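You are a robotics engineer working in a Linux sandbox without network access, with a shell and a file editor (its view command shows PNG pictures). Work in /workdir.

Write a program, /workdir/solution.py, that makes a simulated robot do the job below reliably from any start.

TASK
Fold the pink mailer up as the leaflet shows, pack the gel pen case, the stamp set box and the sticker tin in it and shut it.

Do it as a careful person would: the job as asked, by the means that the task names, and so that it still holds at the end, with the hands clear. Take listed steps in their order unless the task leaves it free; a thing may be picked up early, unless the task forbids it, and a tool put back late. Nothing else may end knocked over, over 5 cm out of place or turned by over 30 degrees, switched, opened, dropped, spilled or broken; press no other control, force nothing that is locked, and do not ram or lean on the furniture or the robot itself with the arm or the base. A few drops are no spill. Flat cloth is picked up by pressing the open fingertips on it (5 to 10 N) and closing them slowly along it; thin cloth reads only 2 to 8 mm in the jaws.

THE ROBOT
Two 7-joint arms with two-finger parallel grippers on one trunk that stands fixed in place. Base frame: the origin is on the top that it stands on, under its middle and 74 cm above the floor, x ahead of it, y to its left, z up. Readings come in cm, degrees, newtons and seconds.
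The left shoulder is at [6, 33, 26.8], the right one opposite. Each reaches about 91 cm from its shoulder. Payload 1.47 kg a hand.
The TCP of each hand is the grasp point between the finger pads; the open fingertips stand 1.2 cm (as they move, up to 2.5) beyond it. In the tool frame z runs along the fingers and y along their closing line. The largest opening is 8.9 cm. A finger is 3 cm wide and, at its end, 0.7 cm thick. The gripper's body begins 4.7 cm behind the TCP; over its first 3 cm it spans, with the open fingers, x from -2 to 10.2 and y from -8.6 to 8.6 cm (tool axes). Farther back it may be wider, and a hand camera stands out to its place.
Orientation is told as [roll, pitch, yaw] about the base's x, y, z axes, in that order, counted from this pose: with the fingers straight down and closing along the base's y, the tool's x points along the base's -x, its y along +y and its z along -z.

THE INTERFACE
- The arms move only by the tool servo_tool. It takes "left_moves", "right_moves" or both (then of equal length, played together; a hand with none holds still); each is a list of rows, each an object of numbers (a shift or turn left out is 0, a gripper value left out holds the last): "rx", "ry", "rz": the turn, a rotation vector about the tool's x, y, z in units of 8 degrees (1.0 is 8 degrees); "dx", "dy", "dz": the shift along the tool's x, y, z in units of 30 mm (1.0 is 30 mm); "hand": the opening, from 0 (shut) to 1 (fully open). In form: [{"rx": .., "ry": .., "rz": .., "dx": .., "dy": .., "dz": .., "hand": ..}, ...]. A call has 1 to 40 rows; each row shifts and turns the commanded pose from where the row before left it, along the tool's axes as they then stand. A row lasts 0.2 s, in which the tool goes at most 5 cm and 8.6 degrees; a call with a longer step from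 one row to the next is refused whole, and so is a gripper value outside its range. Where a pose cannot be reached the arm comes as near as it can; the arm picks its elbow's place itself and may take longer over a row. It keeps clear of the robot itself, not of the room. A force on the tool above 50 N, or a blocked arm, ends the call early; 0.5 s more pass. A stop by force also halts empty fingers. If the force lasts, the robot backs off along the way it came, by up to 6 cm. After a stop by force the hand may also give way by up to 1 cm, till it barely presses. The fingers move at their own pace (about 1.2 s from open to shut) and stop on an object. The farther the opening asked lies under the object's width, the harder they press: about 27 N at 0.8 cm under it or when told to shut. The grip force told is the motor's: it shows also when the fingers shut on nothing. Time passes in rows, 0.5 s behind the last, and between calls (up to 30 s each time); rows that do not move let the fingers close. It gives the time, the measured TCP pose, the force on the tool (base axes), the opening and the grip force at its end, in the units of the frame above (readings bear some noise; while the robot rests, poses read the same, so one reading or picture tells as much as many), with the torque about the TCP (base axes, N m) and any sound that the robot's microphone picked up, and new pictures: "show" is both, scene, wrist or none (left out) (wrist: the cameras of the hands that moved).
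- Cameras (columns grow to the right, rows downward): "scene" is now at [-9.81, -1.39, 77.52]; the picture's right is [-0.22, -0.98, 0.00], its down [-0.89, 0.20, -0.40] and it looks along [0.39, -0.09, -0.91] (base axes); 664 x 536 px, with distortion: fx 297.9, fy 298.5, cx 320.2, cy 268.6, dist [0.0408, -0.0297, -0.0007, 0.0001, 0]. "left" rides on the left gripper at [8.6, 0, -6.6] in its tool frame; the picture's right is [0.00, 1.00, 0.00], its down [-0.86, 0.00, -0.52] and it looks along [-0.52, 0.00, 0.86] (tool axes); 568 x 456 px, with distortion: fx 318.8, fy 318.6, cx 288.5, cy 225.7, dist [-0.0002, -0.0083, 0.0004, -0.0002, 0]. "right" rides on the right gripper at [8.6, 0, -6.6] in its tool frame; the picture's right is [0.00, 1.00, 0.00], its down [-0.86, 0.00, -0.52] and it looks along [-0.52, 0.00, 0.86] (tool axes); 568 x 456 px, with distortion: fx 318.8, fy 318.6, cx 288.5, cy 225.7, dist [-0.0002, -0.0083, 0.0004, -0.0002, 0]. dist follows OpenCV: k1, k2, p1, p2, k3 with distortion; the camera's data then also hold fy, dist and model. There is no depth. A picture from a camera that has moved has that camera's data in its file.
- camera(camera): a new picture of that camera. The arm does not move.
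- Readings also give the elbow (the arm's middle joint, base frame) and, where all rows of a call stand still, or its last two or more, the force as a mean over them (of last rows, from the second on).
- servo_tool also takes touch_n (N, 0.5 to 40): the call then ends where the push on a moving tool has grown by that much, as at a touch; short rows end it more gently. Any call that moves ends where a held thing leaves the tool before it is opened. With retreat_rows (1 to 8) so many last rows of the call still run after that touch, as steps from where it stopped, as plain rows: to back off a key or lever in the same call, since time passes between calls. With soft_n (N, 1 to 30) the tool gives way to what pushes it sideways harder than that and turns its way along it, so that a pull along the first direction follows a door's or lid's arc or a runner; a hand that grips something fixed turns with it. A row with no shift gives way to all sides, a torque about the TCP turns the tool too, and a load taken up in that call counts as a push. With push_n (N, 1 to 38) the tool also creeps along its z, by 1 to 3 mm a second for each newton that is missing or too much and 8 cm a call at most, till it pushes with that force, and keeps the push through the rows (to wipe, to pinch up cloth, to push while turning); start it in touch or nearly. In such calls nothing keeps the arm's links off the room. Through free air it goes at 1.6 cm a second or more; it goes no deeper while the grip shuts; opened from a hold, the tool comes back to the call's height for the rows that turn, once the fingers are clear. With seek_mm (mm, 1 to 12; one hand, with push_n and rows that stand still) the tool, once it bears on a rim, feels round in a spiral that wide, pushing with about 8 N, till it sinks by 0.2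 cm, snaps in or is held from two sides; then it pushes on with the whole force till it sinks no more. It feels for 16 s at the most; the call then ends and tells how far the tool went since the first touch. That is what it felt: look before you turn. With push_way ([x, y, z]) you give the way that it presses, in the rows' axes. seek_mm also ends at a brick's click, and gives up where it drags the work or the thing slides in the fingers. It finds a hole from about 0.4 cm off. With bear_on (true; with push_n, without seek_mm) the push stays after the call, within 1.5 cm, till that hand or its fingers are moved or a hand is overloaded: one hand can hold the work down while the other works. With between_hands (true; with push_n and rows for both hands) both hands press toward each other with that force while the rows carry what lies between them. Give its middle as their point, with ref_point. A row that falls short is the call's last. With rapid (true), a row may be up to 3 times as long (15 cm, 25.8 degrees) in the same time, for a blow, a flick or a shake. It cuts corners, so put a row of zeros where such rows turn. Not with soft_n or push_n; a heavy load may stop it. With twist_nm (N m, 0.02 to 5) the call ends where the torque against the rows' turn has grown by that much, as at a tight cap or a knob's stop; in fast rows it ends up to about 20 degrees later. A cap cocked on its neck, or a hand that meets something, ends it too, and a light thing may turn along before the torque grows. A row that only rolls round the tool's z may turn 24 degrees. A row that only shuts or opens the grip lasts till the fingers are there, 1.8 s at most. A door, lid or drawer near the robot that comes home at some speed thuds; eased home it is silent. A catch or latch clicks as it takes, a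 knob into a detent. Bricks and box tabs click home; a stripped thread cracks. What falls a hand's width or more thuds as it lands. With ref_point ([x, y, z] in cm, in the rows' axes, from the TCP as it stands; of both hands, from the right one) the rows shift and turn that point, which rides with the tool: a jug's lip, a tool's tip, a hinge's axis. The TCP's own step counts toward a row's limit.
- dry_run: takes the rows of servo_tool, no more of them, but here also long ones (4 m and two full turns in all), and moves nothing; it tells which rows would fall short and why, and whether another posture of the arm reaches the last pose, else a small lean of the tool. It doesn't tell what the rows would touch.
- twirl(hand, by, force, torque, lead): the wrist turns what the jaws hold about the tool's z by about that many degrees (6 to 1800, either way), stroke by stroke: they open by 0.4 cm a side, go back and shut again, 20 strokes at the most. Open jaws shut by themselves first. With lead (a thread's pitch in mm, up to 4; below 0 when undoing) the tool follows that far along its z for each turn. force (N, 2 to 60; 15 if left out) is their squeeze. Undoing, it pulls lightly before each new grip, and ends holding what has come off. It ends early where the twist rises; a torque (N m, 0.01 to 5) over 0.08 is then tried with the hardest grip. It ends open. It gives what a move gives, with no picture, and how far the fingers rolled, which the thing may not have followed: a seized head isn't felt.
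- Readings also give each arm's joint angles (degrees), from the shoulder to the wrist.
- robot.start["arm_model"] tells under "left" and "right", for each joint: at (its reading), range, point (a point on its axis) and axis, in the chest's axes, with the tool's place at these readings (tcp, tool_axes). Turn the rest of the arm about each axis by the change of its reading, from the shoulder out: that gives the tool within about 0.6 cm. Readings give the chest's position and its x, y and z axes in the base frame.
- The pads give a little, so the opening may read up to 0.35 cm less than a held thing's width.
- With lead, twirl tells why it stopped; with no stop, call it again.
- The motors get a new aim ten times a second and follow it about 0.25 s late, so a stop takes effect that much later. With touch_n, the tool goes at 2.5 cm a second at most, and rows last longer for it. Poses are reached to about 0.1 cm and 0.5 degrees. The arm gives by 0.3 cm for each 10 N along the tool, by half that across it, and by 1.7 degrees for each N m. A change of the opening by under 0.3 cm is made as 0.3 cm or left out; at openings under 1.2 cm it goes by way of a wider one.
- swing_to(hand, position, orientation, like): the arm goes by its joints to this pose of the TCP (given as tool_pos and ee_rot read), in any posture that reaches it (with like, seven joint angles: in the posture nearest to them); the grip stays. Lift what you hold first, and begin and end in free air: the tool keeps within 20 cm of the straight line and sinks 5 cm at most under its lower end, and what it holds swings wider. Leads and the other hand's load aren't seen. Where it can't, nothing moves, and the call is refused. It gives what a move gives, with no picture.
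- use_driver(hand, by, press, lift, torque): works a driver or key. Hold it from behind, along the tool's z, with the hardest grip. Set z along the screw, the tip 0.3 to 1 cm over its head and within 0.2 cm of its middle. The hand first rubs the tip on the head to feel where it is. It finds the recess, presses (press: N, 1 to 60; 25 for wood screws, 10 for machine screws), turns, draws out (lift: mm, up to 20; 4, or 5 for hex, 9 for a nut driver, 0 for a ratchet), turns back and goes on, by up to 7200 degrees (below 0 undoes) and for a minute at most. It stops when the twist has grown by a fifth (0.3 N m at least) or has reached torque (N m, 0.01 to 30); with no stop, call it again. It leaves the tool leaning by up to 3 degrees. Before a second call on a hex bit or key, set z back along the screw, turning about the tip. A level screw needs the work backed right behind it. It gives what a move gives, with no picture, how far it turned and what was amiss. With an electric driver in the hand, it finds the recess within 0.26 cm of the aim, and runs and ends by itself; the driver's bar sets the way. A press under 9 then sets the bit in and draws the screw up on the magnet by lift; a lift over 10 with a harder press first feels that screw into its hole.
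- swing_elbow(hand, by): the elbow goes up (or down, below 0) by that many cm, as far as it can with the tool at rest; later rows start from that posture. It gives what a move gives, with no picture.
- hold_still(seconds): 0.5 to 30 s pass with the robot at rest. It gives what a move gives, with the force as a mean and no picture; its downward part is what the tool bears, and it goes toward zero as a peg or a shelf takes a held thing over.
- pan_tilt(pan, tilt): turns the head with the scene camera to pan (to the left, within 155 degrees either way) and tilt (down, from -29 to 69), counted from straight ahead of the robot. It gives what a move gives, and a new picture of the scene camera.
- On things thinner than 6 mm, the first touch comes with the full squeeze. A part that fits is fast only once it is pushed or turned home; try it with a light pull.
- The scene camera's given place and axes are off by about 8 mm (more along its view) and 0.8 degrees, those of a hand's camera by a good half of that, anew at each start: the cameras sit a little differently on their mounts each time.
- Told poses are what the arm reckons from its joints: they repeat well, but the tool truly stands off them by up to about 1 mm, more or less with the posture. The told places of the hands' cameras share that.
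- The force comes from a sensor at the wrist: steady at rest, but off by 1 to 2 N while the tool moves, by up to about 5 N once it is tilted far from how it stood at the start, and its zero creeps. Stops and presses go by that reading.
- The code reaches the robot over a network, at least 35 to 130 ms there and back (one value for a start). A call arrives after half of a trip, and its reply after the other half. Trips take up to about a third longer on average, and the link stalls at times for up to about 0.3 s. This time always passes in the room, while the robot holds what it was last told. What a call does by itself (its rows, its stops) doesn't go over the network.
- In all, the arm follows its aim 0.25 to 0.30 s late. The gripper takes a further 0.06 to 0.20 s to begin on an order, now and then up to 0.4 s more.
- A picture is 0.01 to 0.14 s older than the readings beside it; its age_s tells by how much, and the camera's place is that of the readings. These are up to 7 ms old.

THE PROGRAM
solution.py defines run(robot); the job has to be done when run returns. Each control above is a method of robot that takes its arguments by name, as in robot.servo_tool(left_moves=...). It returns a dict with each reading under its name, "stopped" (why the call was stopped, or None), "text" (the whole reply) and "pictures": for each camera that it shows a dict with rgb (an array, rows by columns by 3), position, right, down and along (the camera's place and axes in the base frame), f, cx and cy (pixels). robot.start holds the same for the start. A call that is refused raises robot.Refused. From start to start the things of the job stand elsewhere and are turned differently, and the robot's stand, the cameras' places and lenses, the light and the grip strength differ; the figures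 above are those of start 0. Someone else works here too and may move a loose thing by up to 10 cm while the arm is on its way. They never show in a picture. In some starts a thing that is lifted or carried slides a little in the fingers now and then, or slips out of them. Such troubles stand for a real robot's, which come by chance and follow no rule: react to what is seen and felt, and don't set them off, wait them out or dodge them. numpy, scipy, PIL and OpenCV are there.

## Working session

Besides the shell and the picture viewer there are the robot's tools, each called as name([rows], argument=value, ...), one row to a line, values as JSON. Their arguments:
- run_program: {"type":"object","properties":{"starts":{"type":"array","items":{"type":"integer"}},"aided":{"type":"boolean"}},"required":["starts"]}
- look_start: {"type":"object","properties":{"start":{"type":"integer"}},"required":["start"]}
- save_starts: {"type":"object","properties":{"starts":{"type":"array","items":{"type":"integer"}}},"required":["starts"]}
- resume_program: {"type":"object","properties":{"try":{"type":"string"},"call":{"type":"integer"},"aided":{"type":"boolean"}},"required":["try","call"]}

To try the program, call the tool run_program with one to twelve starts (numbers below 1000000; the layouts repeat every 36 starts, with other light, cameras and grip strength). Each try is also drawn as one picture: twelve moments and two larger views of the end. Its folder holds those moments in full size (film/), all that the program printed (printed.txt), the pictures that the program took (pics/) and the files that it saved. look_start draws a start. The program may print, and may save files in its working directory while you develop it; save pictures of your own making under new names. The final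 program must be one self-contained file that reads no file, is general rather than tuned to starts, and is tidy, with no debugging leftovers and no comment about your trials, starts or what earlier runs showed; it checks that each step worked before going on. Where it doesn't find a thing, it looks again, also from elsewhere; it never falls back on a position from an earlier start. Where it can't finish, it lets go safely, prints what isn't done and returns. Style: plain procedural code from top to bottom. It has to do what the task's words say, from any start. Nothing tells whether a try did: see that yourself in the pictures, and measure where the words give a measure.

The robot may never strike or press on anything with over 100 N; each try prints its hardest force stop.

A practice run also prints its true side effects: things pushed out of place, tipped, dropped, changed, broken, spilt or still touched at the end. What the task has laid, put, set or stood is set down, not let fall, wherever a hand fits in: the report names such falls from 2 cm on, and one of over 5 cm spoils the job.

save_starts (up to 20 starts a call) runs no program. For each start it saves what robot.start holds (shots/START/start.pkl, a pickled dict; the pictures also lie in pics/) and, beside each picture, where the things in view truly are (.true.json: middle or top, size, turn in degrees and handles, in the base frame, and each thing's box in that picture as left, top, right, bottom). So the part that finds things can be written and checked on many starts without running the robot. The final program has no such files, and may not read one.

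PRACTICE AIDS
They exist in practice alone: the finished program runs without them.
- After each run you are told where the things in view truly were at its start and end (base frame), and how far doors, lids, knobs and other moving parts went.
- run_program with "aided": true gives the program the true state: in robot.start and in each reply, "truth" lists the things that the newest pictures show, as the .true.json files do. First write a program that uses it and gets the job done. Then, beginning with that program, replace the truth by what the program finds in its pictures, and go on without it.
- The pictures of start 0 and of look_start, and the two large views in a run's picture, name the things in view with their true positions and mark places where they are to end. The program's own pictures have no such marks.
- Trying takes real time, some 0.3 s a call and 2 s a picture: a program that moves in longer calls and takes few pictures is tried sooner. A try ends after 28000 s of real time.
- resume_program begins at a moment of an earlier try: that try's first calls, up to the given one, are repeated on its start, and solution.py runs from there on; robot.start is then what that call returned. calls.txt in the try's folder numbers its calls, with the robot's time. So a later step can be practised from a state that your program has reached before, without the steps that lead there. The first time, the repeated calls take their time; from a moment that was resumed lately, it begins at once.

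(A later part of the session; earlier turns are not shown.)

run_program(starts=[415,419,426,433,434,436,437,438], aided=true)

```text
start 415: the program ran to its end; ended at 715 s after 379 calls; force stops 0; side effects: none; picture: runs/100_start415/film.png
truly, at the start (base frame, cm): pink mailer middle [43.7, -56.6, 0.2], turned 87.0 degrees; gel pen case middle [34.6, -27.1, 1.4], turned -117.0 degrees; pink mailer inside top [43.3, -56.6, 0.3], turned 87.0 degrees; stamp set box middle [27.0, -23.3, 1.5], turned -117.0 degrees; sticker tin middle [19.5, -19.4, 1.4], turned -117.0 degrees; burnisher middle [51.5, 9.0, 1.2], turned 94.0 degrees; caddy middle [36.5, 13.0, 1.8], turned 90.0 degrees; pink mailer right outer wall middle [44.3, -43.7, 0.2], turned to -0.0 degrees (shut 90.0, open 0.0); pink mailer right back ear middle [35.3, -44.4, 0.2], turned to 0.0 degrees (shut 90.0, open 0.0); pink mailer right wall top middle [44.4, -40.0, 0.2], turned to 0.0 degrees (shut 90.0, open 0.0); pink mailer back wall middle [34.6, -56.2, 0.2], turned to -0.0 degrees (shut 90.0, open 0.0); pink mailer right inner wall middle [44.6, -36.4, 0.2], turned to 0.0 degrees (shut 90.0, open 0.0); pink mailer right front ear middle [53.2, -45.2, 0.2], turned to -0.0 degrees (shut 90.0, open 0.0); pink mailer right lid wing middle [26.1, -44.8, 0.2], turned to 0.0 degrees (shut 90.0, open 0.0); pink mailer front wall middle [52.7, -57.0, 0.2], turned to 0.0 degrees (shut 90.0, open 0.0); order board middle [27.0, -23.3, 0.3], turned -117.0 degrees
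truly, at the end (base frame, cm): pink mailer middle [51.7, -6.4, 0.2], turned 77.0 degrees; pink mailer inside top [51.3, -6.3, 0.3], turned 77.0 degrees; stamp set box middle [52.2, -6.7, 2.8], turned 76.0 degrees; sticker tin middle [51.5, -6.3, 4.4], turned 76.0 degrees; pink mailer right wall top middle [53.8, 2.6, 6.9], turned to 87.8 degrees (shut 90.0, open 0.0); pink mailer right lid wing middle [53.4, 1.4, 4.4], turned to 99.6 degrees (shut 90.0, open 0.0); pink mailer lid middle [51.5, -6.4, 6.8], turned to 90.4 degrees (shut 90.0, open 0.0); pink mailer right inner wall middle [53.7, 2.2, 3.6], turned to 91.6 degrees (shut 90.0, open 0.0); pink mailer right outer wall middle [53.9, 2.9, 3.5], turned to 89.6 degrees (shut 90.0, open 0.0); pink mailer left wall top middle [49.5, -15.5, 6.9], turned to 84.7 degrees (shut 90.0, open 0.0); pink mailer tuck flap middle [56.9, -7.7, 3.8], turned to 89.2 degrees (shut 90.0, open 0.0); burnisher middle [51.5, 9.0, 1.2], turned 94.0 degrees; pink mailer front wall middle [57.2, -7.8, 3.5], turned to 90.4 degrees (shut 90.0, open 0.0); pink mailer back wall middle [46.1, -5.1, 3.5], turned to 89.9 degrees (shut 90.0, open 0.0); pink mailer left outer wall middle [49.4, -15.8, 3.5], turned to 89.6 degrees (shut 90.0, open 0.0); pink mailer left lid wing middle [49.6, -14.2, 4.4], turned to 99.3 degrees (shut 90.0, open 0.0)
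truly, parts that move: pink mailer right outer wall turns from 90 (shut) to 0 (open) degrees: -0 at the start, -24.3 to 90.4 on the way, 89.6 at the end; pink mailer right back ear turns from 90 (shut) to 0 (open) degrees: 0 at the start, 0 to 160 on the way, 90.6 at the end; pink mailer right wall top turns from 90 (shut) to 0 (open) degrees: 0 at the start, 0 to 90.7 on the way, 87.8 at the end; pink mailer back wall turns from 90 (shut) to 0 (open) degrees: -0 at the start, -0 to 137.3 on the way, 89.9 at the end; pink mailer right inner wall turns from 90 (shut) to 0 (open) degrees: 0 at the start, 0 to 110 on the way, 91.6 at the end; pink mailer right front ear turns from 90 (shut) to 0 (open) degrees: -0 at the start, -0.7 to 163.3 on the way, 90 at the end; pink mailer right lid wing turns from 90 (shut) to 0 (open) degrees: 0 at the start, 0 to 172 on the way, 99.6 at the end; pink mailer front wall turns from 90 (shut) to 0 (open) degrees: 0 at the start, -43.5 to 91.1 on the way, 90.4 at the end
Done: the mailer is folded, packed and shut.

start 419: the program ran to its end; ended at 579 s after 315 calls; force stops 0; side effects: none; picture: runs/100_start419/film.png
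truly, at the start (base frame, cm): pink mailer middle [23.2, -31.0, 0.2], turned 122.0 degrees; gel pen case middle [27.1, 6.7, 1.4], turned -155.0 degrees; pink mailer inside top [22.8, -31.2, 0.3], turned 122.0 degrees; stamp set box middle [23.6, 14.4, 1.5], turned -155.0 degrees; sticker tin middle [20.0, 22.1, 1.4], turned -155.0 degrees; pink mailer left front ear middle [37.1, -36.2, 0.2], turned to -0.0 degrees (shut 90.0, open 0.0); pink mailer front wall middle [30.9, -26.2, 0.2], turned to 0.0 degrees (shut 90.0, open 0.0); pink mailer left outer wall middle [30.1, -41.9, 0.2], turned to -0.0 degrees (shut 90.0, open 0.0); pink mailer left wall top middle [32.1, -45.1, 0.2], turned to 0.0 degrees (shut 90.0, open 0.0); pink mailer left inner wall middle [34.0, -48.1, 0.2], turned to 0.0 degrees (shut 90.0, open 0.0); pink mailer right front ear middle [24.5, -16.2, 0.2], turned to -0.0 degrees (shut 90.0, open 0.0); order board middle [23.6, 14.4, 0.3], turned -155.0 degrees; pink mailer left back ear middle [21.9, -45.8, 0.2], turned to 0.0 degrees (shut 90.0, open 0.0); pink mailer back wall middle [15.5, -35.9, 0.2], turned to -0.0 degrees (shut 90.0, open 0.0); pink mailer right outer wall middle [16.3, -20.1, 0.2], turned to -0.0 degrees (shut 90.0, open 0.0); pink mailer right wall top middle [14.3, -16.9, 0.2], turned to 0.0 degrees (shut 90.0, open 0.0)
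truly, at the end (base frame, cm): pink mailer middle [39.2, -24.7, 0.2], turned 91.0 degrees; pink mailer inside top [38.8, -24.7, 0.3], turned 91.0 degrees; stamp set box middle [39.8, -24.5, 2.8], turned 92.0 degrees; sticker tin middle [39.3, -24.7, 4.4], turned -88.0 degrees; pink mailer right wall top middle [39.0, -15.5, 6.9], turned to 83.7 degrees (shut 90.0, open 0.0); pink mailer right lid wing middle [38.8, -16.5, 4.2], turned to 95.2 degrees (shut 90.0, open 0.0); pink mailer right inner wall middle [39.0, -15.8, 3.6], turned to 95.7 degrees (shut 90.0, open 0.0); pink mailer right outer wall middle [39.0, -15.1, 3.5], turned to 89.6 degrees (shut 90.0, open 0.0); pink mailer lid middle [39.1, -24.7, 6.7], turned to 91.5 degrees (shut 90.0, open 0.0); pink mailer back wall middle [33.5, -24.9, 3.5], turned to 90.5 degrees (shut 90.0, open 0.0); pink mailer tuck flap middle [44.7, -24.6, 3.5], turned to 88.1 degrees (shut 90.0, open 0.0); pink mailer front wall middle [45.0, -24.6, 3.5], turned to 89.9 degrees (shut 90.0, open 0.0); pink mailer left wall top middle [39.5, -34.0, 6.9], turned to 85.5 degrees (shut 90.0, open 0.0); pink mailer left outer wall middle [39.5, -34.3, 3.5], turned to 89.6 degrees (shut 90.0, open 0.0); pink mailer left lid wing middle [39.2, -32.9, 4.2], turned to 96.7 degrees (shut 90.0, open 0.0); pink mailer left inner wall middle [39.4, -33.6, 3.6], turned to 93.9 degrees (shut 90.0, open 0.0)
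truly, parts that move: pink mailer left front ear turns from 90 (shut) to 0 (open) degrees: -0 at the start, -0 to 159.9 on the way, 89.5 at the end; pink mailer front wall turns from 90 (shut) to 0 (open) degrees: 0 at the start, -43.9 to 91.1 on the way, 89.9 at the end; pink mailer left outer wall turns from 90 (shut) to 0 (open) degrees: -0 at the start, -1.5 to 90.3 on the way, 89.6 at the end; pink mailer left wall top turns from 90 (shut) to 0 (open) degrees: 0 at the start, 0 to 87.7 on the way, 85.5 at the end; pink mailer left inner wall turns from 90 (shut) to 0 (open) degrees: 0 at the start, 0 to 101.7 on the way, 93.9 at the end; pink mailer right front ear turns from 90 (shut) to 0 (open) degrees: -0 at the start, -0 to 163.3 on the way, 89.5 at the end; pink mailer left back ear turns from 90 (shut) to 0 (open) degrees: 0 at the start, -0.9 to 157.5 on the way, 89.5 at the end; pink mailer back wall turns from 90 (shut) to 0 (open) degrees: -0 at the start, -0 to 137.3 on the way, 90.5 at the end
Done: the mailer is folded, packed and shut.

start 426: the program ran to its end; ended at 603 s after 323 calls; force stops 0; side effects: none; picture: runs/100_start426/film.png
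truly, at the start (base frame, cm): pink mailer middle [35.4, -51.0, 0.2], turned 59.0 degrees; gel pen case middle [18.0, -21.5, 1.4], turned -175.0 degrees; pink mailer inside top [35.1, -50.8, 0.3], turned 59.0 degrees; stamp set box middle [17.2, -13.0, 1.5], turned -175.0 degrees; sticker tin middle [16.5, -4.6, 1.4], turned -175.0 degrees; pink mailer front wall middle [43.2, -55.6, 0.2], turned to 0.0 degrees (shut 90.0, open 0.0); pink mailer back wall middle [27.6, -46.3, 0.2], turned to -0.0 degrees (shut 90.0, open 0.0); pink mailer right outer wall middle [42.1, -39.8, 0.2], turned to -0.0 degrees (shut 90.0, open 0.0); pink mailer right front ear middle [49.2, -45.4, 0.2], turned to -0.0 degrees (shut 90.0, open 0.0); pink mailer left outer wall middle [28.8, -62.1, 0.2], turned to -0.0 degrees (shut 90.0, open 0.0); pink mailer left front ear middle [37.1, -65.7, 0.2], turned to -0.0 degrees (shut 90.0, open 0.0); burnisher middle [41.5, 19.0, 1.2], turned 94.0 degrees; pink mailer right back ear middle [33.8, -36.2, 0.2], turned to 0.0 degrees (shut 90.0, open 0.0); pink mailer right wall top middle [43.9, -36.7, 0.2], turned to -0.0 degrees (shut 90.0, open 0.0); pink mailer left wall top middle [26.9, -65.2, 0.2], turned to 0.0 degrees (shut 90.0, open 0.0); pink mailer lid middle [19.9, -41.7, 0.2], turned to -0.0 degrees (shut 90.0, open 0.0)
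truly, at the end (base frame, cm): pink mailer middle [44.3, -32.3, 0.2], turned 93.0 degrees; gel pen case middle [45.8, -31.9, 1.1], turned 92.0 degrees; pink mailer inside top [43.9, -32.3, 0.3], turned 93.0 degrees; stamp set box middle [45.1, -31.9, 2.8], turned 91.0 degrees; sticker tin middle [44.6, -32.6, 4.4], turned -89.0 degrees; pink mailer right wall top middle [43.9, -23.0, 6.9], turned to 88.0 degrees (shut 90.0, open 0.0); pink mailer right lid wing middle [43.7, -24.0, 4.3], turned to 94.9 degrees (shut 90.0, open 0.0); pink mailer right inner wall middle [43.9, -23.4, 3.6], turned to 91.4 degrees (shut 90.0, open 0.0); pink mailer right outer wall middle [43.9, -22.7, 3.5], turned to 89.6 degrees (shut 90.0, open 0.0); pink mailer lid middle [44.1, -32.3, 6.7], turned to 91.5 degrees (shut 90.0, open 0.0); pink mailer tuck flap middle [49.7, -32.0, 3.6], turned to 88.1 degrees (shut 90.0, open 0.0); pink mailer back wall middle [38.6, -32.5, 3.5], turned to 89.6 degrees (shut 90.0, open 0.0); pink mailer front wall middle [50.0, -32.0, 3.5], turned to 90.6 degrees (shut 90.0, open 0.0); pink mailer left wall top middle [44.7, -41.5, 6.9], turned to 83.3 degrees (shut 90.0, open 0.0); pink mailer left outer wall middle [44.7, -41.9, 3.5], turned to 89.6 degrees (shut 90.0, open 0.0); pink mailer left lid wing middle [44.4, -40.4, 4.3], turned to 96.6 degrees (shut 90.0, open 0.0)
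truly, parts that move: pink mailer front wall turns from 90 (shut) to 0 (open) degrees: 0 at the start, -43.5 to 92.3 on the way, 90.6 at the end; pink mailer back wall turns from 90 (shut) to 0 (open) degrees: -0 at the start, -0 to 137.2 on the way, 89.6 at the end; pink mailer right outer wall turns from 90 (shut) to 0 (open) degrees: -0 at the start, -1.6 to 90.4 on the way, 89.6 at the end; pink mailer right front ear turns from 90 (shut) to 0 (open) degrees: -0 at the start, -0 to 165.4 on the way, 89.5 at the end; pink mailer left outer wall turns from 90 (shut) to 0 (open) degrees: -0 at the start, -1.5 to 90.3 on the way, 89.6 at the end; pink mailer left front ear turns from 90 (shut) to 0 (open) degrees: -0 at the start, -0 to 162.5 on the way, 89.5 at the end; pink mailer right back ear turns from 90 (shut) to 0 (open) degrees: 0 at the start, 0 to 158.3 on the way, 89.5 at the end; pink mailer right wall top turns from 90 (shut) to 0 (open) degrees: -0 at the start, -0 to 89 on the way, 88 at the end
Done: the mailer is folded, packed and shut.

start 433: the program ran to its end; ended at 511 s after 271 calls; force stops 0; side effects: none; picture: runs/100_start433/film.png
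truly, at the start (base frame, cm): pink mailer middle [34.3, -18.9, 0.2], turned 84.0 degrees; gel pen case middle [21.3, 22.8, 1.4], turned 74.0 degrees; pink mailer inside top [33.9, -18.9, 0.3], turned 84.0 degrees; stamp set box middle [29.5, 20.4, 1.5], turned 74.0 degrees; sticker tin middle [37.6, 18.1, 1.4], turned 74.0 degrees; order board middle [29.5, 20.4, 0.3], turned 74.0 degrees; pink mailer right outer wall middle [35.8, -6.0, 0.2], turned to -0.0 degrees (shut 90.0, open 0.0); burnisher middle [41.5, 49.0, 1.2], turned 94.0 degrees; pink mailer right front ear middle [44.5, -8.2, 0.2], turned to -0.0 degrees (shut 90.0, open 0.0); pink mailer right wall top middle [36.2, -2.4, 0.2], turned to 0.0 degrees (shut 90.0, open 0.0); pink mailer front wall middle [43.3, -19.9, 0.2], turned to 0.0 degrees (shut 90.0, open 0.0); pink mailer right back ear middle [26.7, -6.2, 0.2], turned to 0.0 degrees (shut 90.0, open 0.0); pink mailer right inner wall middle [36.6, 1.2, 0.2], turned to 0.0 degrees (shut 90.0, open 0.0); pink mailer back wall middle [25.2, -17.9, 0.2], turned to -0.0 degrees (shut 90.0, open 0.0); pink mailer right lid wing middle [17.6, -6.0, 0.2], turned to 0.0 degrees (shut 90.0, open 0.0); pink mailer left front ear middle [41.9, -31.6, 0.2], turned to -0.0 degrees (shut 90.0, open 0.0)
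truly, at the end (base frame, cm): pink mailer middle [43.6, -19.9, 0.2], turned 86.0 degrees; pink mailer inside top [43.2, -19.9, 0.3], turned 86.0 degrees; stamp set box middle [44.3, -20.4, 2.8], turned 86.0 degrees; sticker tin middle [43.7, -19.9, 4.4], turned 85.0 degrees; pink mailer right wall top middle [44.3, -10.7, 6.9], turned to 87.6 degrees (shut 90.0, open 0.0); pink mailer right lid wing middle [44.0, -11.7, 4.3], turned to 95.4 degrees (shut 90.0, open 0.0); pink mailer lid middle [43.4, -19.9, 6.8], turned to 91.4 degrees (shut 90.0, open 0.0); pink mailer right inner wall middle [44.3, -11.1, 3.6], turned to 91.7 degrees (shut 90.0, open 0.0); pink mailer right outer wall middle [44.3, -10.4, 3.5], turned to 89.6 degrees (shut 90.0, open 0.0); pink mailer left wall top middle [42.9, -29.2, 6.9], turned to 86.7 degrees (shut 90.0, open 0.0); pink mailer tuck flap middle [49.0, -20.4, 3.7], turned to 88.2 degrees (shut 90.0, open 0.0); pink mailer front wall middle [49.3, -20.4, 3.5], turned to 90.2 degrees (shut 90.0, open 0.0); pink mailer back wall middle [37.8, -19.5, 3.5], turned to 89.5 degrees (shut 90.0, open 0.0); pink mailer left outer wall middle [42.8, -29.5, 3.5], turned to 89.6 degrees (shut 90.0, open 0.0); pink mailer left lid wing middle [42.7, -27.9, 4.3], turned to 99.5 degrees (shut 90.0, open 0.0); pink mailer left inner wall middle [42.9, -28.8, 3.6], turned to 92.6 degrees (shut 90.0, open 0.0)
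truly, parts that move: pink mailer right outer wall turns from 90 (shut) to 0 (open) degrees: -0 at the start, -0.5 to 90.4 on the way, 89.6 at the end; pink mailer right front ear turns from 90 (shut) to 0 (open) degrees: -0 at the start, -0 to 165 on the way, 89.5 at the end; pink mailer right wall top turns from 90 (shut) to 0 (open) degrees: 0 at the start, 0 to 88.5 on the way, 87.6 at the end; pink mailer front wall turns from 90 (shut) to 0 (open) degrees: 0 at the start, -44.4 to 91.1 on the way, 90.2 at the end; pink mailer right back ear turns from 90 (shut) to 0 (open) degrees: 0 at the start, 0 to 157.7 on the way, 89.5 at the end; pink mailer right inner wall turns from 90 (shut) to 0 (open) degrees: 0 at the start, 0 to 108.5 on the way, 91.7 at the end; pink mailer back wall turns from 90 (shut) to 0 (open) degrees: -0 at the start, -0 to 137.4 on the way, 89.5 at the end; pink mailer right lid wing turns from 90 (shut) to 0 (open) degrees: 0 at the start, 0 to 165.2 on the way, 95.4 at the end
Done: the mailer is folded, packed and shut.

start 434: the program ran to its end; ended at 532 s after 275 calls; force stops 0; side effects: none; picture: runs/100_start434/film.png
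truly, at the start (base frame, cm): pink mailer middle [29.5, -10.8, 0.2], turned 125.0 degrees; gel pen case middle [21.9, 25.5, 1.4], turned 91.0 degrees; pink mailer inside top [29.2, -11.0, 0.3], turned 125.0 degrees; stamp set box middle [30.4, 25.7, 1.5], turned 91.0 degrees; sticker tin middle [38.9, 25.8, 1.4], turned 91.0 degrees; order board middle [30.4, 25.7, 0.3], turned 91.0 degrees; pink mailer front wall middle [37.0, -5.6, 0.2], turned to 0.0 degrees (shut 90.0, open 0.0); burnisher middle [41.5, 54.0, 1.2], turned 94.0 degrees; pink mailer left front ear middle [43.7, -15.3, 0.2], turned to -0.0 degrees (shut 90.0, open 0.0); pink mailer right front ear middle [30.1, 4.0, 0.2], turned to -0.0 degrees (shut 90.0, open 0.0); pink mailer left outer wall middle [37.0, -21.4, 0.2], turned to -0.0 degrees (shut 90.0, open 0.0); pink mailer right outer wall middle [22.1, -0.2, 0.2], turned to -0.0 degrees (shut 90.0, open 0.0); pink mailer left wall top middle [39.1, -24.4, 0.2], turned to 0.0 degrees (shut 90.0, open 0.0); pink mailer right wall top middle [20.0, 2.8, 0.2], turned to 0.0 degrees (shut 90.0, open 0.0); pink mailer back wall middle [22.1, -16.1, 0.2], turned to -0.0 degrees (shut 90.0, open 0.0); caddy middle [26.5, 58.0, 1.8], turned 90.0 degrees
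truly, at the end (base frame, cm): pink mailer middle [42.5, -20.7, 0.2], turned 89.0 degrees; stamp set box middle [43.1, -21.1, 2.8], turned 89.0 degrees; sticker tin middle [42.6, -20.5, 4.4], turned -91.0 degrees; pink mailer right wall top middle [42.7, -11.4, 6.8], turned to 91.3 degrees (shut 90.0, open 0.0); pink mailer right lid wing middle [42.4, -12.5, 4.3], turned to 96.2 degrees (shut 90.0, open 0.0); pink mailer right outer wall middle [42.7, -11.1, 3.5], turned to 89.6 degrees (shut 90.0, open 0.0); pink mailer right inner wall middle [42.7, -11.8, 3.5], turned to 88.1 degrees (shut 90.0, open 0.0); pink mailer lid middle [42.3, -20.7, 6.8], turned to 91.4 degrees (shut 90.0, open 0.0); pink mailer tuck flap middle [47.9, -20.8, 3.7], turned to 88.1 degrees (shut 90.0, open 0.0); pink mailer left wall top middle [42.4, -29.9, 6.9], turned to 86.0 degrees (shut 90.0, open 0.0); pink mailer back wall middle [36.7, -20.6, 3.5], turned to 89.6 degrees (shut 90.0, open 0.0); pink mailer front wall middle [48.2, -20.8, 3.5], turned to 90.5 degrees (shut 90.0, open 0.0); pink mailer left outer wall middle [42.3, -30.3, 3.5], turned to 89.6 degrees (shut 90.0, open 0.0); pink mailer left lid wing middle [42.1, -28.7, 4.3], turned to 98.6 degrees (shut 90.0, open 0.0); pink mailer left inner wall middle [42.4, -29.6, 3.6], turned to 93.4 degrees (shut 90.0, open 0.0); pink mailer left front ear middle [45.5, -30.0, 3.3], turned to 89.5 degrees (shut 90.0, open 0.0)
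truly, parts that move: pink mailer front wall turns from 90 (shut) to 0 (open) degrees: 0 at the start, -43.2 to 91 on the way, 90.5 at the end; pink mailer left front ear turns from 90 (shut) to 0 (open) degrees: -0 at the start, -0 to 159.1 on the way, 89.5 at the end; pink mailer right front ear turns from 90 (shut) to 0 (open) degrees: -0 at the start, -0 to 162.9 on the way, 89.5 at the end; pink mailer left outer wall turns from 90 (shut) to 0 (open) degrees: -0 at the start, -1.5 to 90.3 on the way, 89.6 at the end; pink mailer right outer wall turns from 90 (shut) to 0 (open) degrees: -0 at the start, -0.5 to 90.4 on the way, 89.6 at the end; pink mailer left wall top turns from 90 (shut) to 0 (open) degrees: 0 at the start, -0.1 to 88.4 on the way, 86 at the end; pink mailer right wall top turns from 90 (shut) to 0 (open) degrees: 0 at the start, 0 to 93.1 on the way, 91.3 at the end; pink mailer back wall turns from 90 (shut) to 0 (open) degrees: -0 at the start, -0 to 137 on the way, 89.6 at the end
Done: the mailer is folded, packed and shut.

start 436: the program ran to its end; ended at 350 s after 208 calls; force stops 0; side effects: none; picture: runs/100_start436/film.png
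truly, at the start (base frame, cm): pink mailer middle [26.1, -29.5, 0.2], turned 94.0 degrees; gel pen case middle [18.4, 18.7, 1.4], turned 37.0 degrees; pink mailer inside top [25.7, -29.6, 0.3], turned 94.0 degrees; stamp set box middle [23.5, 11.9, 1.5], turned 37.0 degrees; sticker tin middle [28.5, 5.0, 1.4], turned 37.0 degrees; pink mailer left front ear middle [35.9, -40.6, 0.2], turned to -0.0 degrees (shut 90.0, open 0.0); pink mailer front wall middle [35.1, -28.8, 0.2], turned to 0.0 degrees (shut 90.0, open 0.0); order board middle [23.5, 11.9, 0.3], turned 37.0 degrees; pink mailer right front ear middle [34.1, -17.1, 0.2], turned to -0.0 degrees (shut 90.0, open 0.0); pink mailer right inner wall middle [24.5, -9.3, 0.2], turned to 0.0 degrees (shut 90.0, open 0.0); pink mailer right wall top middle [24.8, -13.0, 0.2], turned to 0.0 degrees (shut 90.0, open 0.0); pink mailer back wall middle [17.0, -30.2, 0.2], turned to -0.0 degrees (shut 90.0, open 0.0)
truly, at the end (base frame, cm): pink mailer middle [38.2, -27.9, 0.2], turned 90.0 degrees; gel pen case middle [18.4, 18.7, 1.4], turned 37.0 degrees; pink mailer inside top [37.8, -27.9, 0.3], turned 90.0 degrees; stamp set box middle [23.5, 11.9, 1.5], turned 37.0 degrees; sticker tin middle [28.5, 5.0, 1.4], turned 37.0 degrees; pink mailer right lid wing middle [27.1, -16.9, 11.1], turned to 1.1 degrees (shut 90.0, open 0.0); pink mailer left lid wing middle [27.0, -38.8, 11.1], turned to 0.3 degrees (shut 90.0, open 0.0); pink mailer lid middle [27.0, -27.9, 11.1], turned to -17.6 degrees (shut 90.0, open 0.0); pink mailer right front ear middle [43.9, -18.6, 4.3], turned to 88.2 degrees (shut 90.0, open 0.0); pink mailer tuck flap middle [22.0, -27.9, 18.0], turned to -0.0 degrees (shut 90.0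, open 0.0); pink mailer right back ear middle [33.9, -18.7, 4.0], turned to 90.9 degrees (shut 90.0, open 0.0); pink mailer left front ear middle [43.9, -37.0, 4.3], turned to 92.3 degrees (shut 90.0, open 0.0); pink mailer left back ear middle [33.8, -37.3, 4.0], turned to 86.7 degrees (shut 90.0, open 0.0); pink mailer right outer wall middle [38.2, -14.9, 0.2], turned to 0.6 degrees (shut 90.0, open 0.0); pink mailer back wall middle [31.4, -27.9, 3.4], turned to 71.8 degrees (shut 90.0, open 0.0); pink mailer front wall middle [46.0, -27.9, 2.8], turned to 52.0 degrees (shut 90.0, open 0.0)
truly, parts that move: pink mailer left front ear turns from 90 (shut) to 0 (open) degrees: -0 at the start, -0 to 162 on the way, 92.3 at the end; pink mailer front wall turns from 90 (shut) to 0 (open) degrees: 0 at the start, -43.9 to 89.8 on the way, 52 at the end; pink mailer right front ear turns from 90 (shut) to 0 (open) degrees: -0 at the start, -0 to 166.2 on the way, 88.2 at the end; pink mailer right inner wall turns from 90 (shut) to 0 (open) degrees: 0 at the start, 0 to 0.1 on the way, 0.1 at the end; pink mailer right wall top turns from 90 (shut) to 0 (open) degrees: 0 at the start, 0 to 0.2 on the way, 0.2 at the end; pink mailer back wall turns from 90 (shut) to 0 (open) degrees: -0 at the start, -0 to 137.2 on the way, 71.8 at the end; pink mailer right outer wall turns from 90 (shut) to 0 (open) degrees: -0 at the start, -1.5 to 1 on the way, 0.6 at the end; pink mailer right back ear turns from 90 (shut) to 0 (open) degrees: 0 at the start, 0 to 159.2 on the way, 90.9 at the end
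Not done: folding the mailer, packing it, shutting it; the tabs of the right side have not clicked home.

start 437: the program ran to its end; ended at 549 s after 293 calls; force stops 0; side effects: none; picture: runs/100_start437/film.png
truly, at the start (base frame, cm): pink mailer middle [29.5, -32.2, 0.2], turned 113.0 degrees; gel pen case middle [14.0, 14.5, 1.4], turned 64.0 degrees; pink mailer inside top [29.1, -32.3, 0.3], turned 113.0 degrees; stamp set box middle [21.6, 10.7, 1.5], turned 64.0 degrees; sticker tin middle [29.2, 6.9, 1.4], turned 64.0 degrees; pink mailer left front ear middle [42.3, -39.6, 0.2], turned to -0.0 degrees (shut 90.0, open 0.0); pink mailer left wall top middle [35.9, -47.5, 0.2], turned to 0.0 degrees (shut 90.0, open 0.0); pink mailer left outer wall middle [34.4, -44.1, 0.2], turned to -0.0 degrees (shut 90.0, open 0.0); pink mailer left inner wall middle [37.2, -50.9, 0.2], turned to 0.0 degrees (shut 90.0, open 0.0); pink mailer right front ear middle [33.2, -17.8, 0.2], turned to -0.0 degrees (shut 90.0, open 0.0); order board middle [21.6, 10.7, 0.3], turned 64.0 degrees; pink mailer front wall middle [37.8, -28.7, 0.2], turned to 0.0 degrees (shut 90.0, open 0.0); pink mailer right inner wall middle [21.7, -13.5, 0.2], turned to 0.0 degrees (shut 90.0, open 0.0); pink mailer right wall top middle [23.1, -16.8, 0.2], turned to 0.0 degrees (shut 90.0, open 0.0); pink mailer right outer wall middle [24.5, -20.2, 0.2], turned to -0.0 degrees (shut 90.0, open 0.0); pink mailer back wall middle [21.0, -35.7, 0.2], turned to -0.0 degrees (shut 90.0, open 0.0)
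truly, at the end (base frame, cm): pink mailer middle [44.5, -31.2, 0.2], turned 88.0 degrees; stamp set box middle [45.1, -31.2, 2.8], turned 88.0 degrees; sticker tin middle [44.5, -31.1, 4.4], turned 88.0 degrees; pink mailer right wall top middle [44.8, -22.0, 6.9], turned to 87.9 degrees (shut 90.0, open 0.0); pink mailer right lid wing middle [44.5, -23.0, 4.3], turned to 95.3 degrees (shut 90.0, open 0.0); pink mailer right inner wall middle [44.8, -22.4, 3.6], turned to 91.5 degrees (shut 90.0, open 0.0); pink mailer right outer wall middle [44.8, -21.6, 3.5], turned to 89.6 degrees (shut 90.0, open 0.0); pink mailer lid middle [44.3, -31.2, 6.8], turned to 91.4 degrees (shut 90.0, open 0.0); pink mailer tuck flap middle [49.9, -31.4, 3.7], turned to 88.2 degrees (shut 90.0, open 0.0); pink mailer back wall middle [38.7, -31.0, 3.5], turned to 89.5 degrees (shut 90.0, open 0.0); pink mailer front wall middle [50.2, -31.4, 3.5], turned to 90.3 degrees (shut 90.0, open 0.0); pink mailer left wall top middle [44.2, -40.5, 6.9], turned to 86.2 degrees (shut 90.0, open 0.0); pink mailer left outer wall middle [44.2, -40.8, 3.5], turned to 89.6 degrees (shut 90.0, open 0.0); pink mailer left lid wing middle [44.0, -39.3, 4.3], turned to 99.0 degrees (shut 90.0, open 0.0); pink mailer left inner wall middle [44.2, -40.1, 3.6], turned to 93.1 degrees (shut 90.0, open 0.0); pink mailer left front ear middle [47.4, -40.6, 3.4], turned to 89.5 degrees (shut 90.0, open 0.0)
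truly, parts that move: pink mailer left front ear turns from 90 (shut) to 0 (open) degrees: -0 at the start, -0 to 160.5 on the way, 89.5 at the end; pink mailer left wall top turns from 90 (shut) to 0 (open) degrees: 0 at the start, 0 to 90 on the way, 86.2 at the end; pink mailer left outer wall turns from 90 (shut) to 0 (open) degrees: -0 at the start, -1.6 to 90.3 on the way, 89.6 at the end; pink mailer left inner wall turns from 90 (shut) to 0 (open) degrees: 0 at the start, 0 to 109 on the way, 93.1 at the end; pink mailer right front ear turns from 90 (shut) to 0 (open) degrees: -0 at the start, -0 to 165 on the way, 89.5 at the end; pink mailer front wall turns from 90 (shut) to 0 (open) degrees: 0 at the start, -44.6 to 91 on the way, 90.3 at the end; pink mailer right inner wall turns from 90 (shut) to 0 (open) degrees: 0 at the start, 0 to 108.7 on the way, 91.5 at the end; pink mailer right wall top turns from 90 (shut) to 0 (open) degrees: 0 at the start, 0 to 88.9 on the way, 87.9 at the end
Done: the mailer is folded, packed and shut.

start 438: the program ran to its end; ended at 333 s after 177 calls; force stops 1, the hardest at 50 N; side effects: none; picture: runs/100_start438/film.png
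truly, at the start (base frame, cm): pink mailer middle [20.2, 9.0, 0.2], turned 130.0 degrees; gel pen case middle [14.5, 64.4, 1.4], turned 11.0 degrees; pink mailer inside top [19.9, 8.7, 0.3], turned 130.0 degrees; stamp set box middle [16.1, 56.1, 1.5], turned 11.0 degrees; sticker tin middle [17.8, 47.7, 1.4], turned 11.0 degrees; pink mailer left front ear middle [34.7, 5.8, 0.2], turned to -0.0 degrees (shut 90.0, open 0.0); pink mailer left inner wall middle [33.3, -6.5, 0.2], turned to 0.0 degrees (shut 90.0, open 0.0); pink mailer left wall top middle [31.0, -3.7, 0.2], turned to 0.0 degrees (shut 90.0, open 0.0); pink mailer left outer wall middle [28.6, -0.9, 0.2], turned to -0.0 degrees (shut 90.0, open 0.0); pink mailer front wall middle [27.2, 14.9, 0.2], turned to 0.0 degrees (shut 90.0, open 0.0); pink mailer left back ear middle [21.0, -5.8, 0.2], turned to 0.0 degrees (shut 90.0, open 0.0); order board middle [16.1, 56.1, 0.3], turned 11.0 degrees; caddy middle [16.5, 93.0, 1.8], turned 90.0 degrees; pink mailer back wall middle [13.3, 3.1, 0.2], turned to -0.0 degrees (shut 90.0, open 0.0); pink mailer right front ear middle [19.5, 23.8, 0.2], turned to -0.0 degrees (shut 90.0, open 0.0); burnisher middle [31.5, 89.0, 1.2], turned 94.0 degrees
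truly, at the end (base frame, cm): pink mailer middle [32.5, 26.3, 0.2], turned 81.0 degrees; gel pen case middle [14.5, 64.4, 1.4], turned 11.0 degrees; pink mailer inside top [32.1, 26.4, 0.3], turned 81.0 degrees; stamp set box middle [16.1, 56.1, 1.5], turned 11.0 degrees; sticker tin middle [17.8, 47.7, 1.4], turned 11.0 degrees; pink mailer left lid wing middle [21.2, 17.1, 11.8], turned to 1.2 degrees (shut 90.0, open 0.0); pink mailer right lid wing middle [24.7, 38.7, 11.7], turned to -0.3 degrees (shut 90.0, open 0.0); pink mailer tuck flap middle [19.3, 28.5, 19.4], turned to 0.0 degrees (shut 90.0, open 0.0); pink mailer lid middle [23.0, 27.9, 11.7], turned to -12.5 degrees (shut 90.0, open 0.0); pink mailer right inner wall middle [35.0, 41.3, 5.1], turned to 73.5 degrees (shut 90.0, open 0.0); pink mailer left front ear middle [36.6, 16.2, 4.3], turned to 89.5 degrees (shut 90.0, open 0.0); pink mailer left back ear middle [27.1, 17.8, 3.9], turned to 89.4 degrees (shut 90.0, open 0.0); pink mailer right front ear middle [39.7, 34.6, 4.3], turned to 87.9 degrees (shut 90.0, open 0.0); pink mailer right back ear middle [30.1, 36.2, 3.9], turned to 85.9 degrees (shut 90.0, open 0.0); pink mailer right wall top middle [35.2, 42.5, 1.9], turned to 28.2 degrees (shut 90.0, open 0.0); pink mailer back wall middle [26.1, 27.4, 3.4], turned to 76.8 degrees (shut 90.0, open 0.0)
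truly, parts that move: pink mailer left front ear turns from 90 (shut) to 0 (open) degrees: -0 at the start, -0 to 165.7 on the way, 89.5 at the end; pink mailer left inner wall turns from 90 (shut) to 0 (open) degrees: 0 at the start, 0 to 0.4 on the way, 0.3 at the end; pink mailer left wall top turns from 90 (shut) to 0 (open) degrees: 0 at the start, 0 to 0.5 on the way, 0.5 at the end; pink mailer left outer wall turns from 90 (shut) to 0 (open) degrees: -0 at the start, -1.6 to 1.2 on the way, 0 at the end; pink mailer front wall turns from 90 (shut) to 0 (open) degrees: 0 at the start, -42.4 to 92.4 on the way, 52.6 at the end; pink mailer left back ear turns from 90 (shut) to 0 (open) degrees: 0 at the start, 0 to 158.9 on the way, 89.4 at the end; pink mailer back wall turns from 90 (shut) to 0 (open) degrees: -0 at the start, -0 to 137 on the way, 76.8 at the end; pink mailer right front ear turns from 90 (shut) to 0 (open) degrees: -0 at the start, -0 to 163.8 on the way, 87.9 at the end
Not done: folding the mailer, packing it, shutting it; the tabs of the left side have not clicked home.
```

```bash
cd /workdir/dev; python3 sm.py 100_; tail -22 ../runs/100_start436/log.txt | cut -c1-250;  tail -22 ../runs/100_start438/log.txt | cut -c1-250
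```

```text
# 100_start415 [712s c377] Done: the mailer is folded, packed and shut.
   [18s c9] lead right 84 [([ 43., -57.,  -3.]), ([ 45., -51.,  -3.])] ((0.6), (26.3))
   [36s c18] stopped: stopped in row 3 (right hand): the held thing left the tool
   [38s c20] lead right 34 [([ 45., -54.,  -2.]), ([ 45., -51.,  -2.])] ((0.5), (23.7))
   [47s c29] stopped: stopped in row 3 (right hand): the held thing left the tool
   [49s c31] look r ok 0.94 moved(0.2 -1.6 1) | true (0.2 0.4 z0.2 y0 t0)
   [49s c31] lead right 26 [([ 45., -53.,  -1.]), ([ 45., -51.,  -1.])] ((0.4), (23.3))
   [64s c35] look r ok 0.96 moved(0.8 0.3 -0) | true (-0.7 0.0 z0.2 y0 t0)
   [72s c39] look l ok 0.98 moved(0.7 0.1 1) | true (-0.7 0.2 z0.2 y-1 t0)
   [75s c41] look l ok 0.95 moved(-0.3 0.6 -0) | true (-0.4 -0.5 z0.2 y-1 t0)
      pressed 10 13 0.1 1.24 (-0.2 0.0 z0.2 y0 t0)
   [375s c212]   item not seen 0.18
   [416s c231]   pick failed [-1.  2. 12.]
   [434s c240]   pick failed [-4. -0. 14.]
   [454s c249]   pick failed [-1.  2. 12.]
   [473s c258]   pick failed [-3. -0. 15.]
   [490s c267]   pick failed [-3. -1. 15.]
   [656s c351] stopped: stopped in row 3 (left hand): the held thing left the tool
   [712s c377] stopped: stopped in row 3 (left hand): the held thing left the tool
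# 100_start419 [576s c313] Done: the mailer is folded, packed and shut.
   [18s c9] lead left 32 [([ 23., -31.,  32.]), ([ 29., -25.,  32.])] ((0.6), (0.2))
   [35s c17] stopped: stopped in row 6 (right hand): the held thing left the tool
   [37s c19] stopped: stopped in row 3 (right hand): the held thing left the tool
   [39s c21] look r ok 0.97 moved(-1.4 0.4 2) | true (-0.2 -0.8 z0.2 y0 t0)
   [39s c21] lead right 6 [([ 26., -27.,  35.]), ([ 29., -24.,  35.])] ((0.3), (0.2))
   [41s c23] look r ok 0.97 moved(0.0 0.1 0) | true (-0.2 -0.8 z0.2 y0 t0)
   [48s c29] look r ok 0.97 moved(-2.1 -0.2 2) | true (-0.2 -0.8 z0.2 y-0 t0)
   [65s c35] look r ok 0.95 moved(-0.5 0.6 0) | true (0.6 -0.2 z0.2 y-0 t0)
      pressed 10 11 0.08 1.13 (-0.1 -0.1 z0.2 y-0 t0)
   [350s c196]   item not seen 0.23
   [456s c257] look l ok 0.55 moved(-0.2 0.1 -1) | true (0.2 0.2 z0.2 y0 t0) rt=86 lt=83
# 100_start426 [602s c322] Done: the mailer is folded, packed and shut.
   [18s c9] lead right 66 [([ 36., -51., -31.]), ([ 26., -52., -31.])] ((2.2), (14.9))
   [34s c16] stopped: stopped in row 5 (right hand): the held thing left the tool
   [37s c18] stopped: stopped in row 3 (right hand): the held thing left the tool
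   [38s c20] lead right 42 [([ 29., -51., -31.]), ([ 20., -50., -31.])] ((2.7), (15.1))
   [49s c28] look r ok 0.98 moved(1.4 1.7 -0) | true (-0.0 -0.1 z0.2 y-0 t0)
   [49s c28] lead right 22 [([ 23., -50., -32.]), ([ 19., -48., -32.])] ((0.6), (13.2))
   [53s c30] look r ok 0.97 moved(0.5 -0.4 0) | true (-0.5 0.3 z0.2 y-0 t0)
   [61s c36] look r ok 0.94 moved(3.6 -0.3 -2) | true (-0.5 0.3 z0.2 y-1 t0)
   [61s c36] lead right 25 [([ 22., -51., -33.])] ((0.6), (13.2))
      pressed 10 17 0.04 1.21 (-0.1 0.0 z0.5 y-0 t0) front=92
   [393s c219]   item not seen 0.15
   [602s c322] short: left 2.8 [ 53.7  26.7  -1.7  88.8  15.9  48.9 136.5] ["left joints allow a turn about the tool's z of: [350.0, -40.0]"]
# 100_start433 [508s c269] Done: the mailer is folded, packed and shut.
   [126s c68] short: left 14.8 [  56.    57.4  -72.6   60.7 -101.3  -94.7  175.1] row 1 (row 1: joint 6, 7 at its end (1 is at the shoulder)
      pressed 10 14 0.06 1.17 (-0.2 -0.0 z0.2 y0 t0)
   [302s c167]   item not seen 0.11
   [508s c269] stopped: stopped in row 3 (left hand): the held thing left the tool
# 100_start434 [529s c273] Done: the mailer is folded, packed and shut.
   [50s c21] look r ok 0.96 moved(1.4 -0.0 -0) | true (-0.5 0.6 z0.2 y-0 t0)
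   [53s c23] look r ok 0.95 moved(-1.1 -0.0 0) | true (0.6 0.6 z0.2 y-0 t0)
      pressed 10 12 0.02 1.01 (-0.0 0.1 z0.2 y0 t0)
   [315s c169]   item not seen 0.12
   [338s c180] short: left 10.2 [175.5 -79.5 -88.4  93.9 -78.9  70.8  -1.7] row 2 (row 2: joint 1 at its end (1 is at the shoulder)
   [338s c181] short: left 6.4 [175.3 -68.3 -92.5  92.9 -67.   66.2  -4. ] row 2 (row 2: joint 1 at its end (1 is at the shoulder)
# 100_start436 [344s c205] Not done: folding the mailer, packing it, shutting it; the tabs of the right side have not clicked home.
   [60s c27] look l ok 0.94 moved(-0.4 -0.6 -0) | true (0.5 0.5 z0.2 y-0 t0)
      pressed 10 13 -0.05 1.15 (-0.1 0.2 z0.2 y0 t0)
   [252s c139] stopped: stopped in row 4 (left hand): the force on the tool changed by as much as was asked
   [261s c142] side right width 0.36 clicks 0   clicks 0
   [293s c164] side right width 0.41 clicks 0   clicks 0
   [325s c186] side right width 0.36 clicks 0   clicks 0
   [344s c205] TROUBLE the tabs of the right side have not clicked home
# 100_start437 [548s c292] Done: the mailer is folded, packed and shut.
   [38s c17] look l ok 0.94 moved(0.2 1.0 1) | true (-0.5 -0.5 z0.2 y0 t0)
   [41s c19] look l ok 0.95 moved(-1.0 -0.1 -0) | true (0.5 -0.4 z0.2 y0 t0)
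      pressed 10 12 0.06 1.22 (-0.0 0.0 z0.2 y-0 t0)
   [316s c172]   item not seen 0.14
   [341s c184] look l ok 0.64 moved(0.1 -0.1 -1) | true (0.2 0.1 z0.2 y-1 t0)
   [548s c292] short: left 2.6 [ 58.   27.3  -9.5  87.6  22.3  52.1 127. ] ["left joints allow a turn about the tool's z of: [340.0, -50.0]"]
# 100_start438 [327s c174] Not done: folding the mailer, packing it, shutting it; the tabs of the left side have not clicked home.
      pressed 10 8 0.06 1.25 (-0.8 0.2 z0.2 y0 t0)
   [206s c100] look l ok 0.93 moved(-0.1 0.2 0) lid=-26 | true (-0.8 0.1 z0.2 y-0 t0) front=83 back=83 lid=-14
   [226s c107] look l ok 0.91 moved(-0.0 0.0 -0) lid=-21 back=85 | true (-0.8 -0.1 z0.2 y-0 t0) front=80 back=83 lid=-13 lbe=86
   [250s c122] side left width 0.97 clicks 0   clicks 0
   [264s c133] stopped: stopped in row 1 (left hand): the held thing left the tool
   [277s c137] side left width 0.97 clicks 0 stopped: stopped in row 1 (left hand): the held thing left the tool
   [286s c144] stopped: stopped in row 1 (left hand): the held thing left the tool
   [290s c148] stopped: stopped in row 2 (left hand): the force on the tool passed its limit at 50 N 
   [311s c159] side left width 0.31 clicks 0   clicks 0
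   [327s c174] TROUBLE the tabs of the left side have not clicked home
[146s c75] plan inner 4 [array([ 38., -27.,  -1.])] (np.float64(0.6), np.float64(0.4))
[151s c76]   tilt 0.0
[154s c79] look l ok 0.90 moved(-0.0 -0.1 0) back=66 | true (-0.3 0.0 z0.2 y0 t0) back=67
[154s c79] == fold_ears left
[178s c87] look l ok 0.88 moved(-0.1 0.1 0) back=79 | true (-0.2 0.0 z0.2 y0 t0) back=79
[178s c87] == take_ears left
[201s c109]   pressed 10 13 -0.05 1.15
[206s c112] look r ok 0.92 moved(-0.2 -0.5 0) | true (-0.1 0.2 z0.2 y0 t0)
[206s c112] == bend_lid_back right
[217s c117] look r ok 0.92 moved(0.1 -0.0 -1) lid=-24 | true (-0.2 0.2 z0.2 y-0 t0) back=84 lid=-19
[217s c117] == fold_ears right
[236s c124] look r ok 0.95 moved(-0.1 0.1 -1) lid=-20 back=85 | true (-0.1 0.2 z0.2 y0 t0) back=84 lid=-18 rbe=88
[244s c134]   pressed 3 10 0.07 1.05
[245s c135] == roll_side right
[252s c139] stopped: stopped in row 4 (left hand): the force on the tool changed by as much as was asked; the commanded pose now lies on the row's line, as far along as the tool got
[261s c142] side right width 0.36 clicks 0
[279s c159]   clicks 0
[293s c164] side right width 0.41 clicks 0
[311s c181]   clicks 0
[325s c186] side right width 0.36 clicks 0
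[342s c203]   clicks 0
[344s c205] TROUBLE the tabs of the right side have not clicked home
[148s c71] look r ok 0.97 moved(-0.1 -0.0 0) back=65 | true (-0.3 0.1 z0.2 y1 t0) back=67
[148s c71] == fold_ears right
[173s c79] look r ok 0.88 moved(0.0 -0.0 0) back=79 | true (-0.3 0.1 z0.2 y1 t0) back=79
[173s c79] == take_ears right
[189s c92]   pressed 10 8 0.06 1.25
[194s c95] look l ok 0.93 moved(0.6 0.1 1) | true (-0.8 0.2 z0.2 y0 t0)
[194s c95] == bend_lid_back left
[206s c100] look l ok 0.93 moved(-0.1 0.2 0) lid=-26 | true (-0.8 0.1 z0.2 y-0 t0) front=83 back=83 lid=-14
[206s c100] == fold_ears left
[226s c107] look l ok 0.91 moved(-0.0 0.0 -0) lid=-21 back=85 | true (-0.8 -0.1 z0.2 y-0 t0) front=80 back=83 lid=-13 lbe=86
[232s c114]   pressed 3 8 0.09 1.16
[233s c115] == roll_side left
[250s c122] side left width 0.97 clicks 0
[261s c131]   clicks 0
[264s c133] stopped: stopped in row 1 (left hand): the held thing left the tool; the commanded pose is now the measured one
[277s c137] side left width 0.97 clicks 0
[286s c144] stopped: stopped in row 1 (left hand): the held thing left the tool; the commanded pose is now the measured one
[290s c148] stopped: stopped in row 2 (left hand): the force on the tool passed its limit at 50 N (the readings are from after the stop); the commanded pose is now the measured one
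[297s c154]   clicks 0
[311s c159] side left width 0.31 clicks 0
[326s c172]   clicks 0
[327s c174] TROUBLE the tabs of the left side have not clicked home
```

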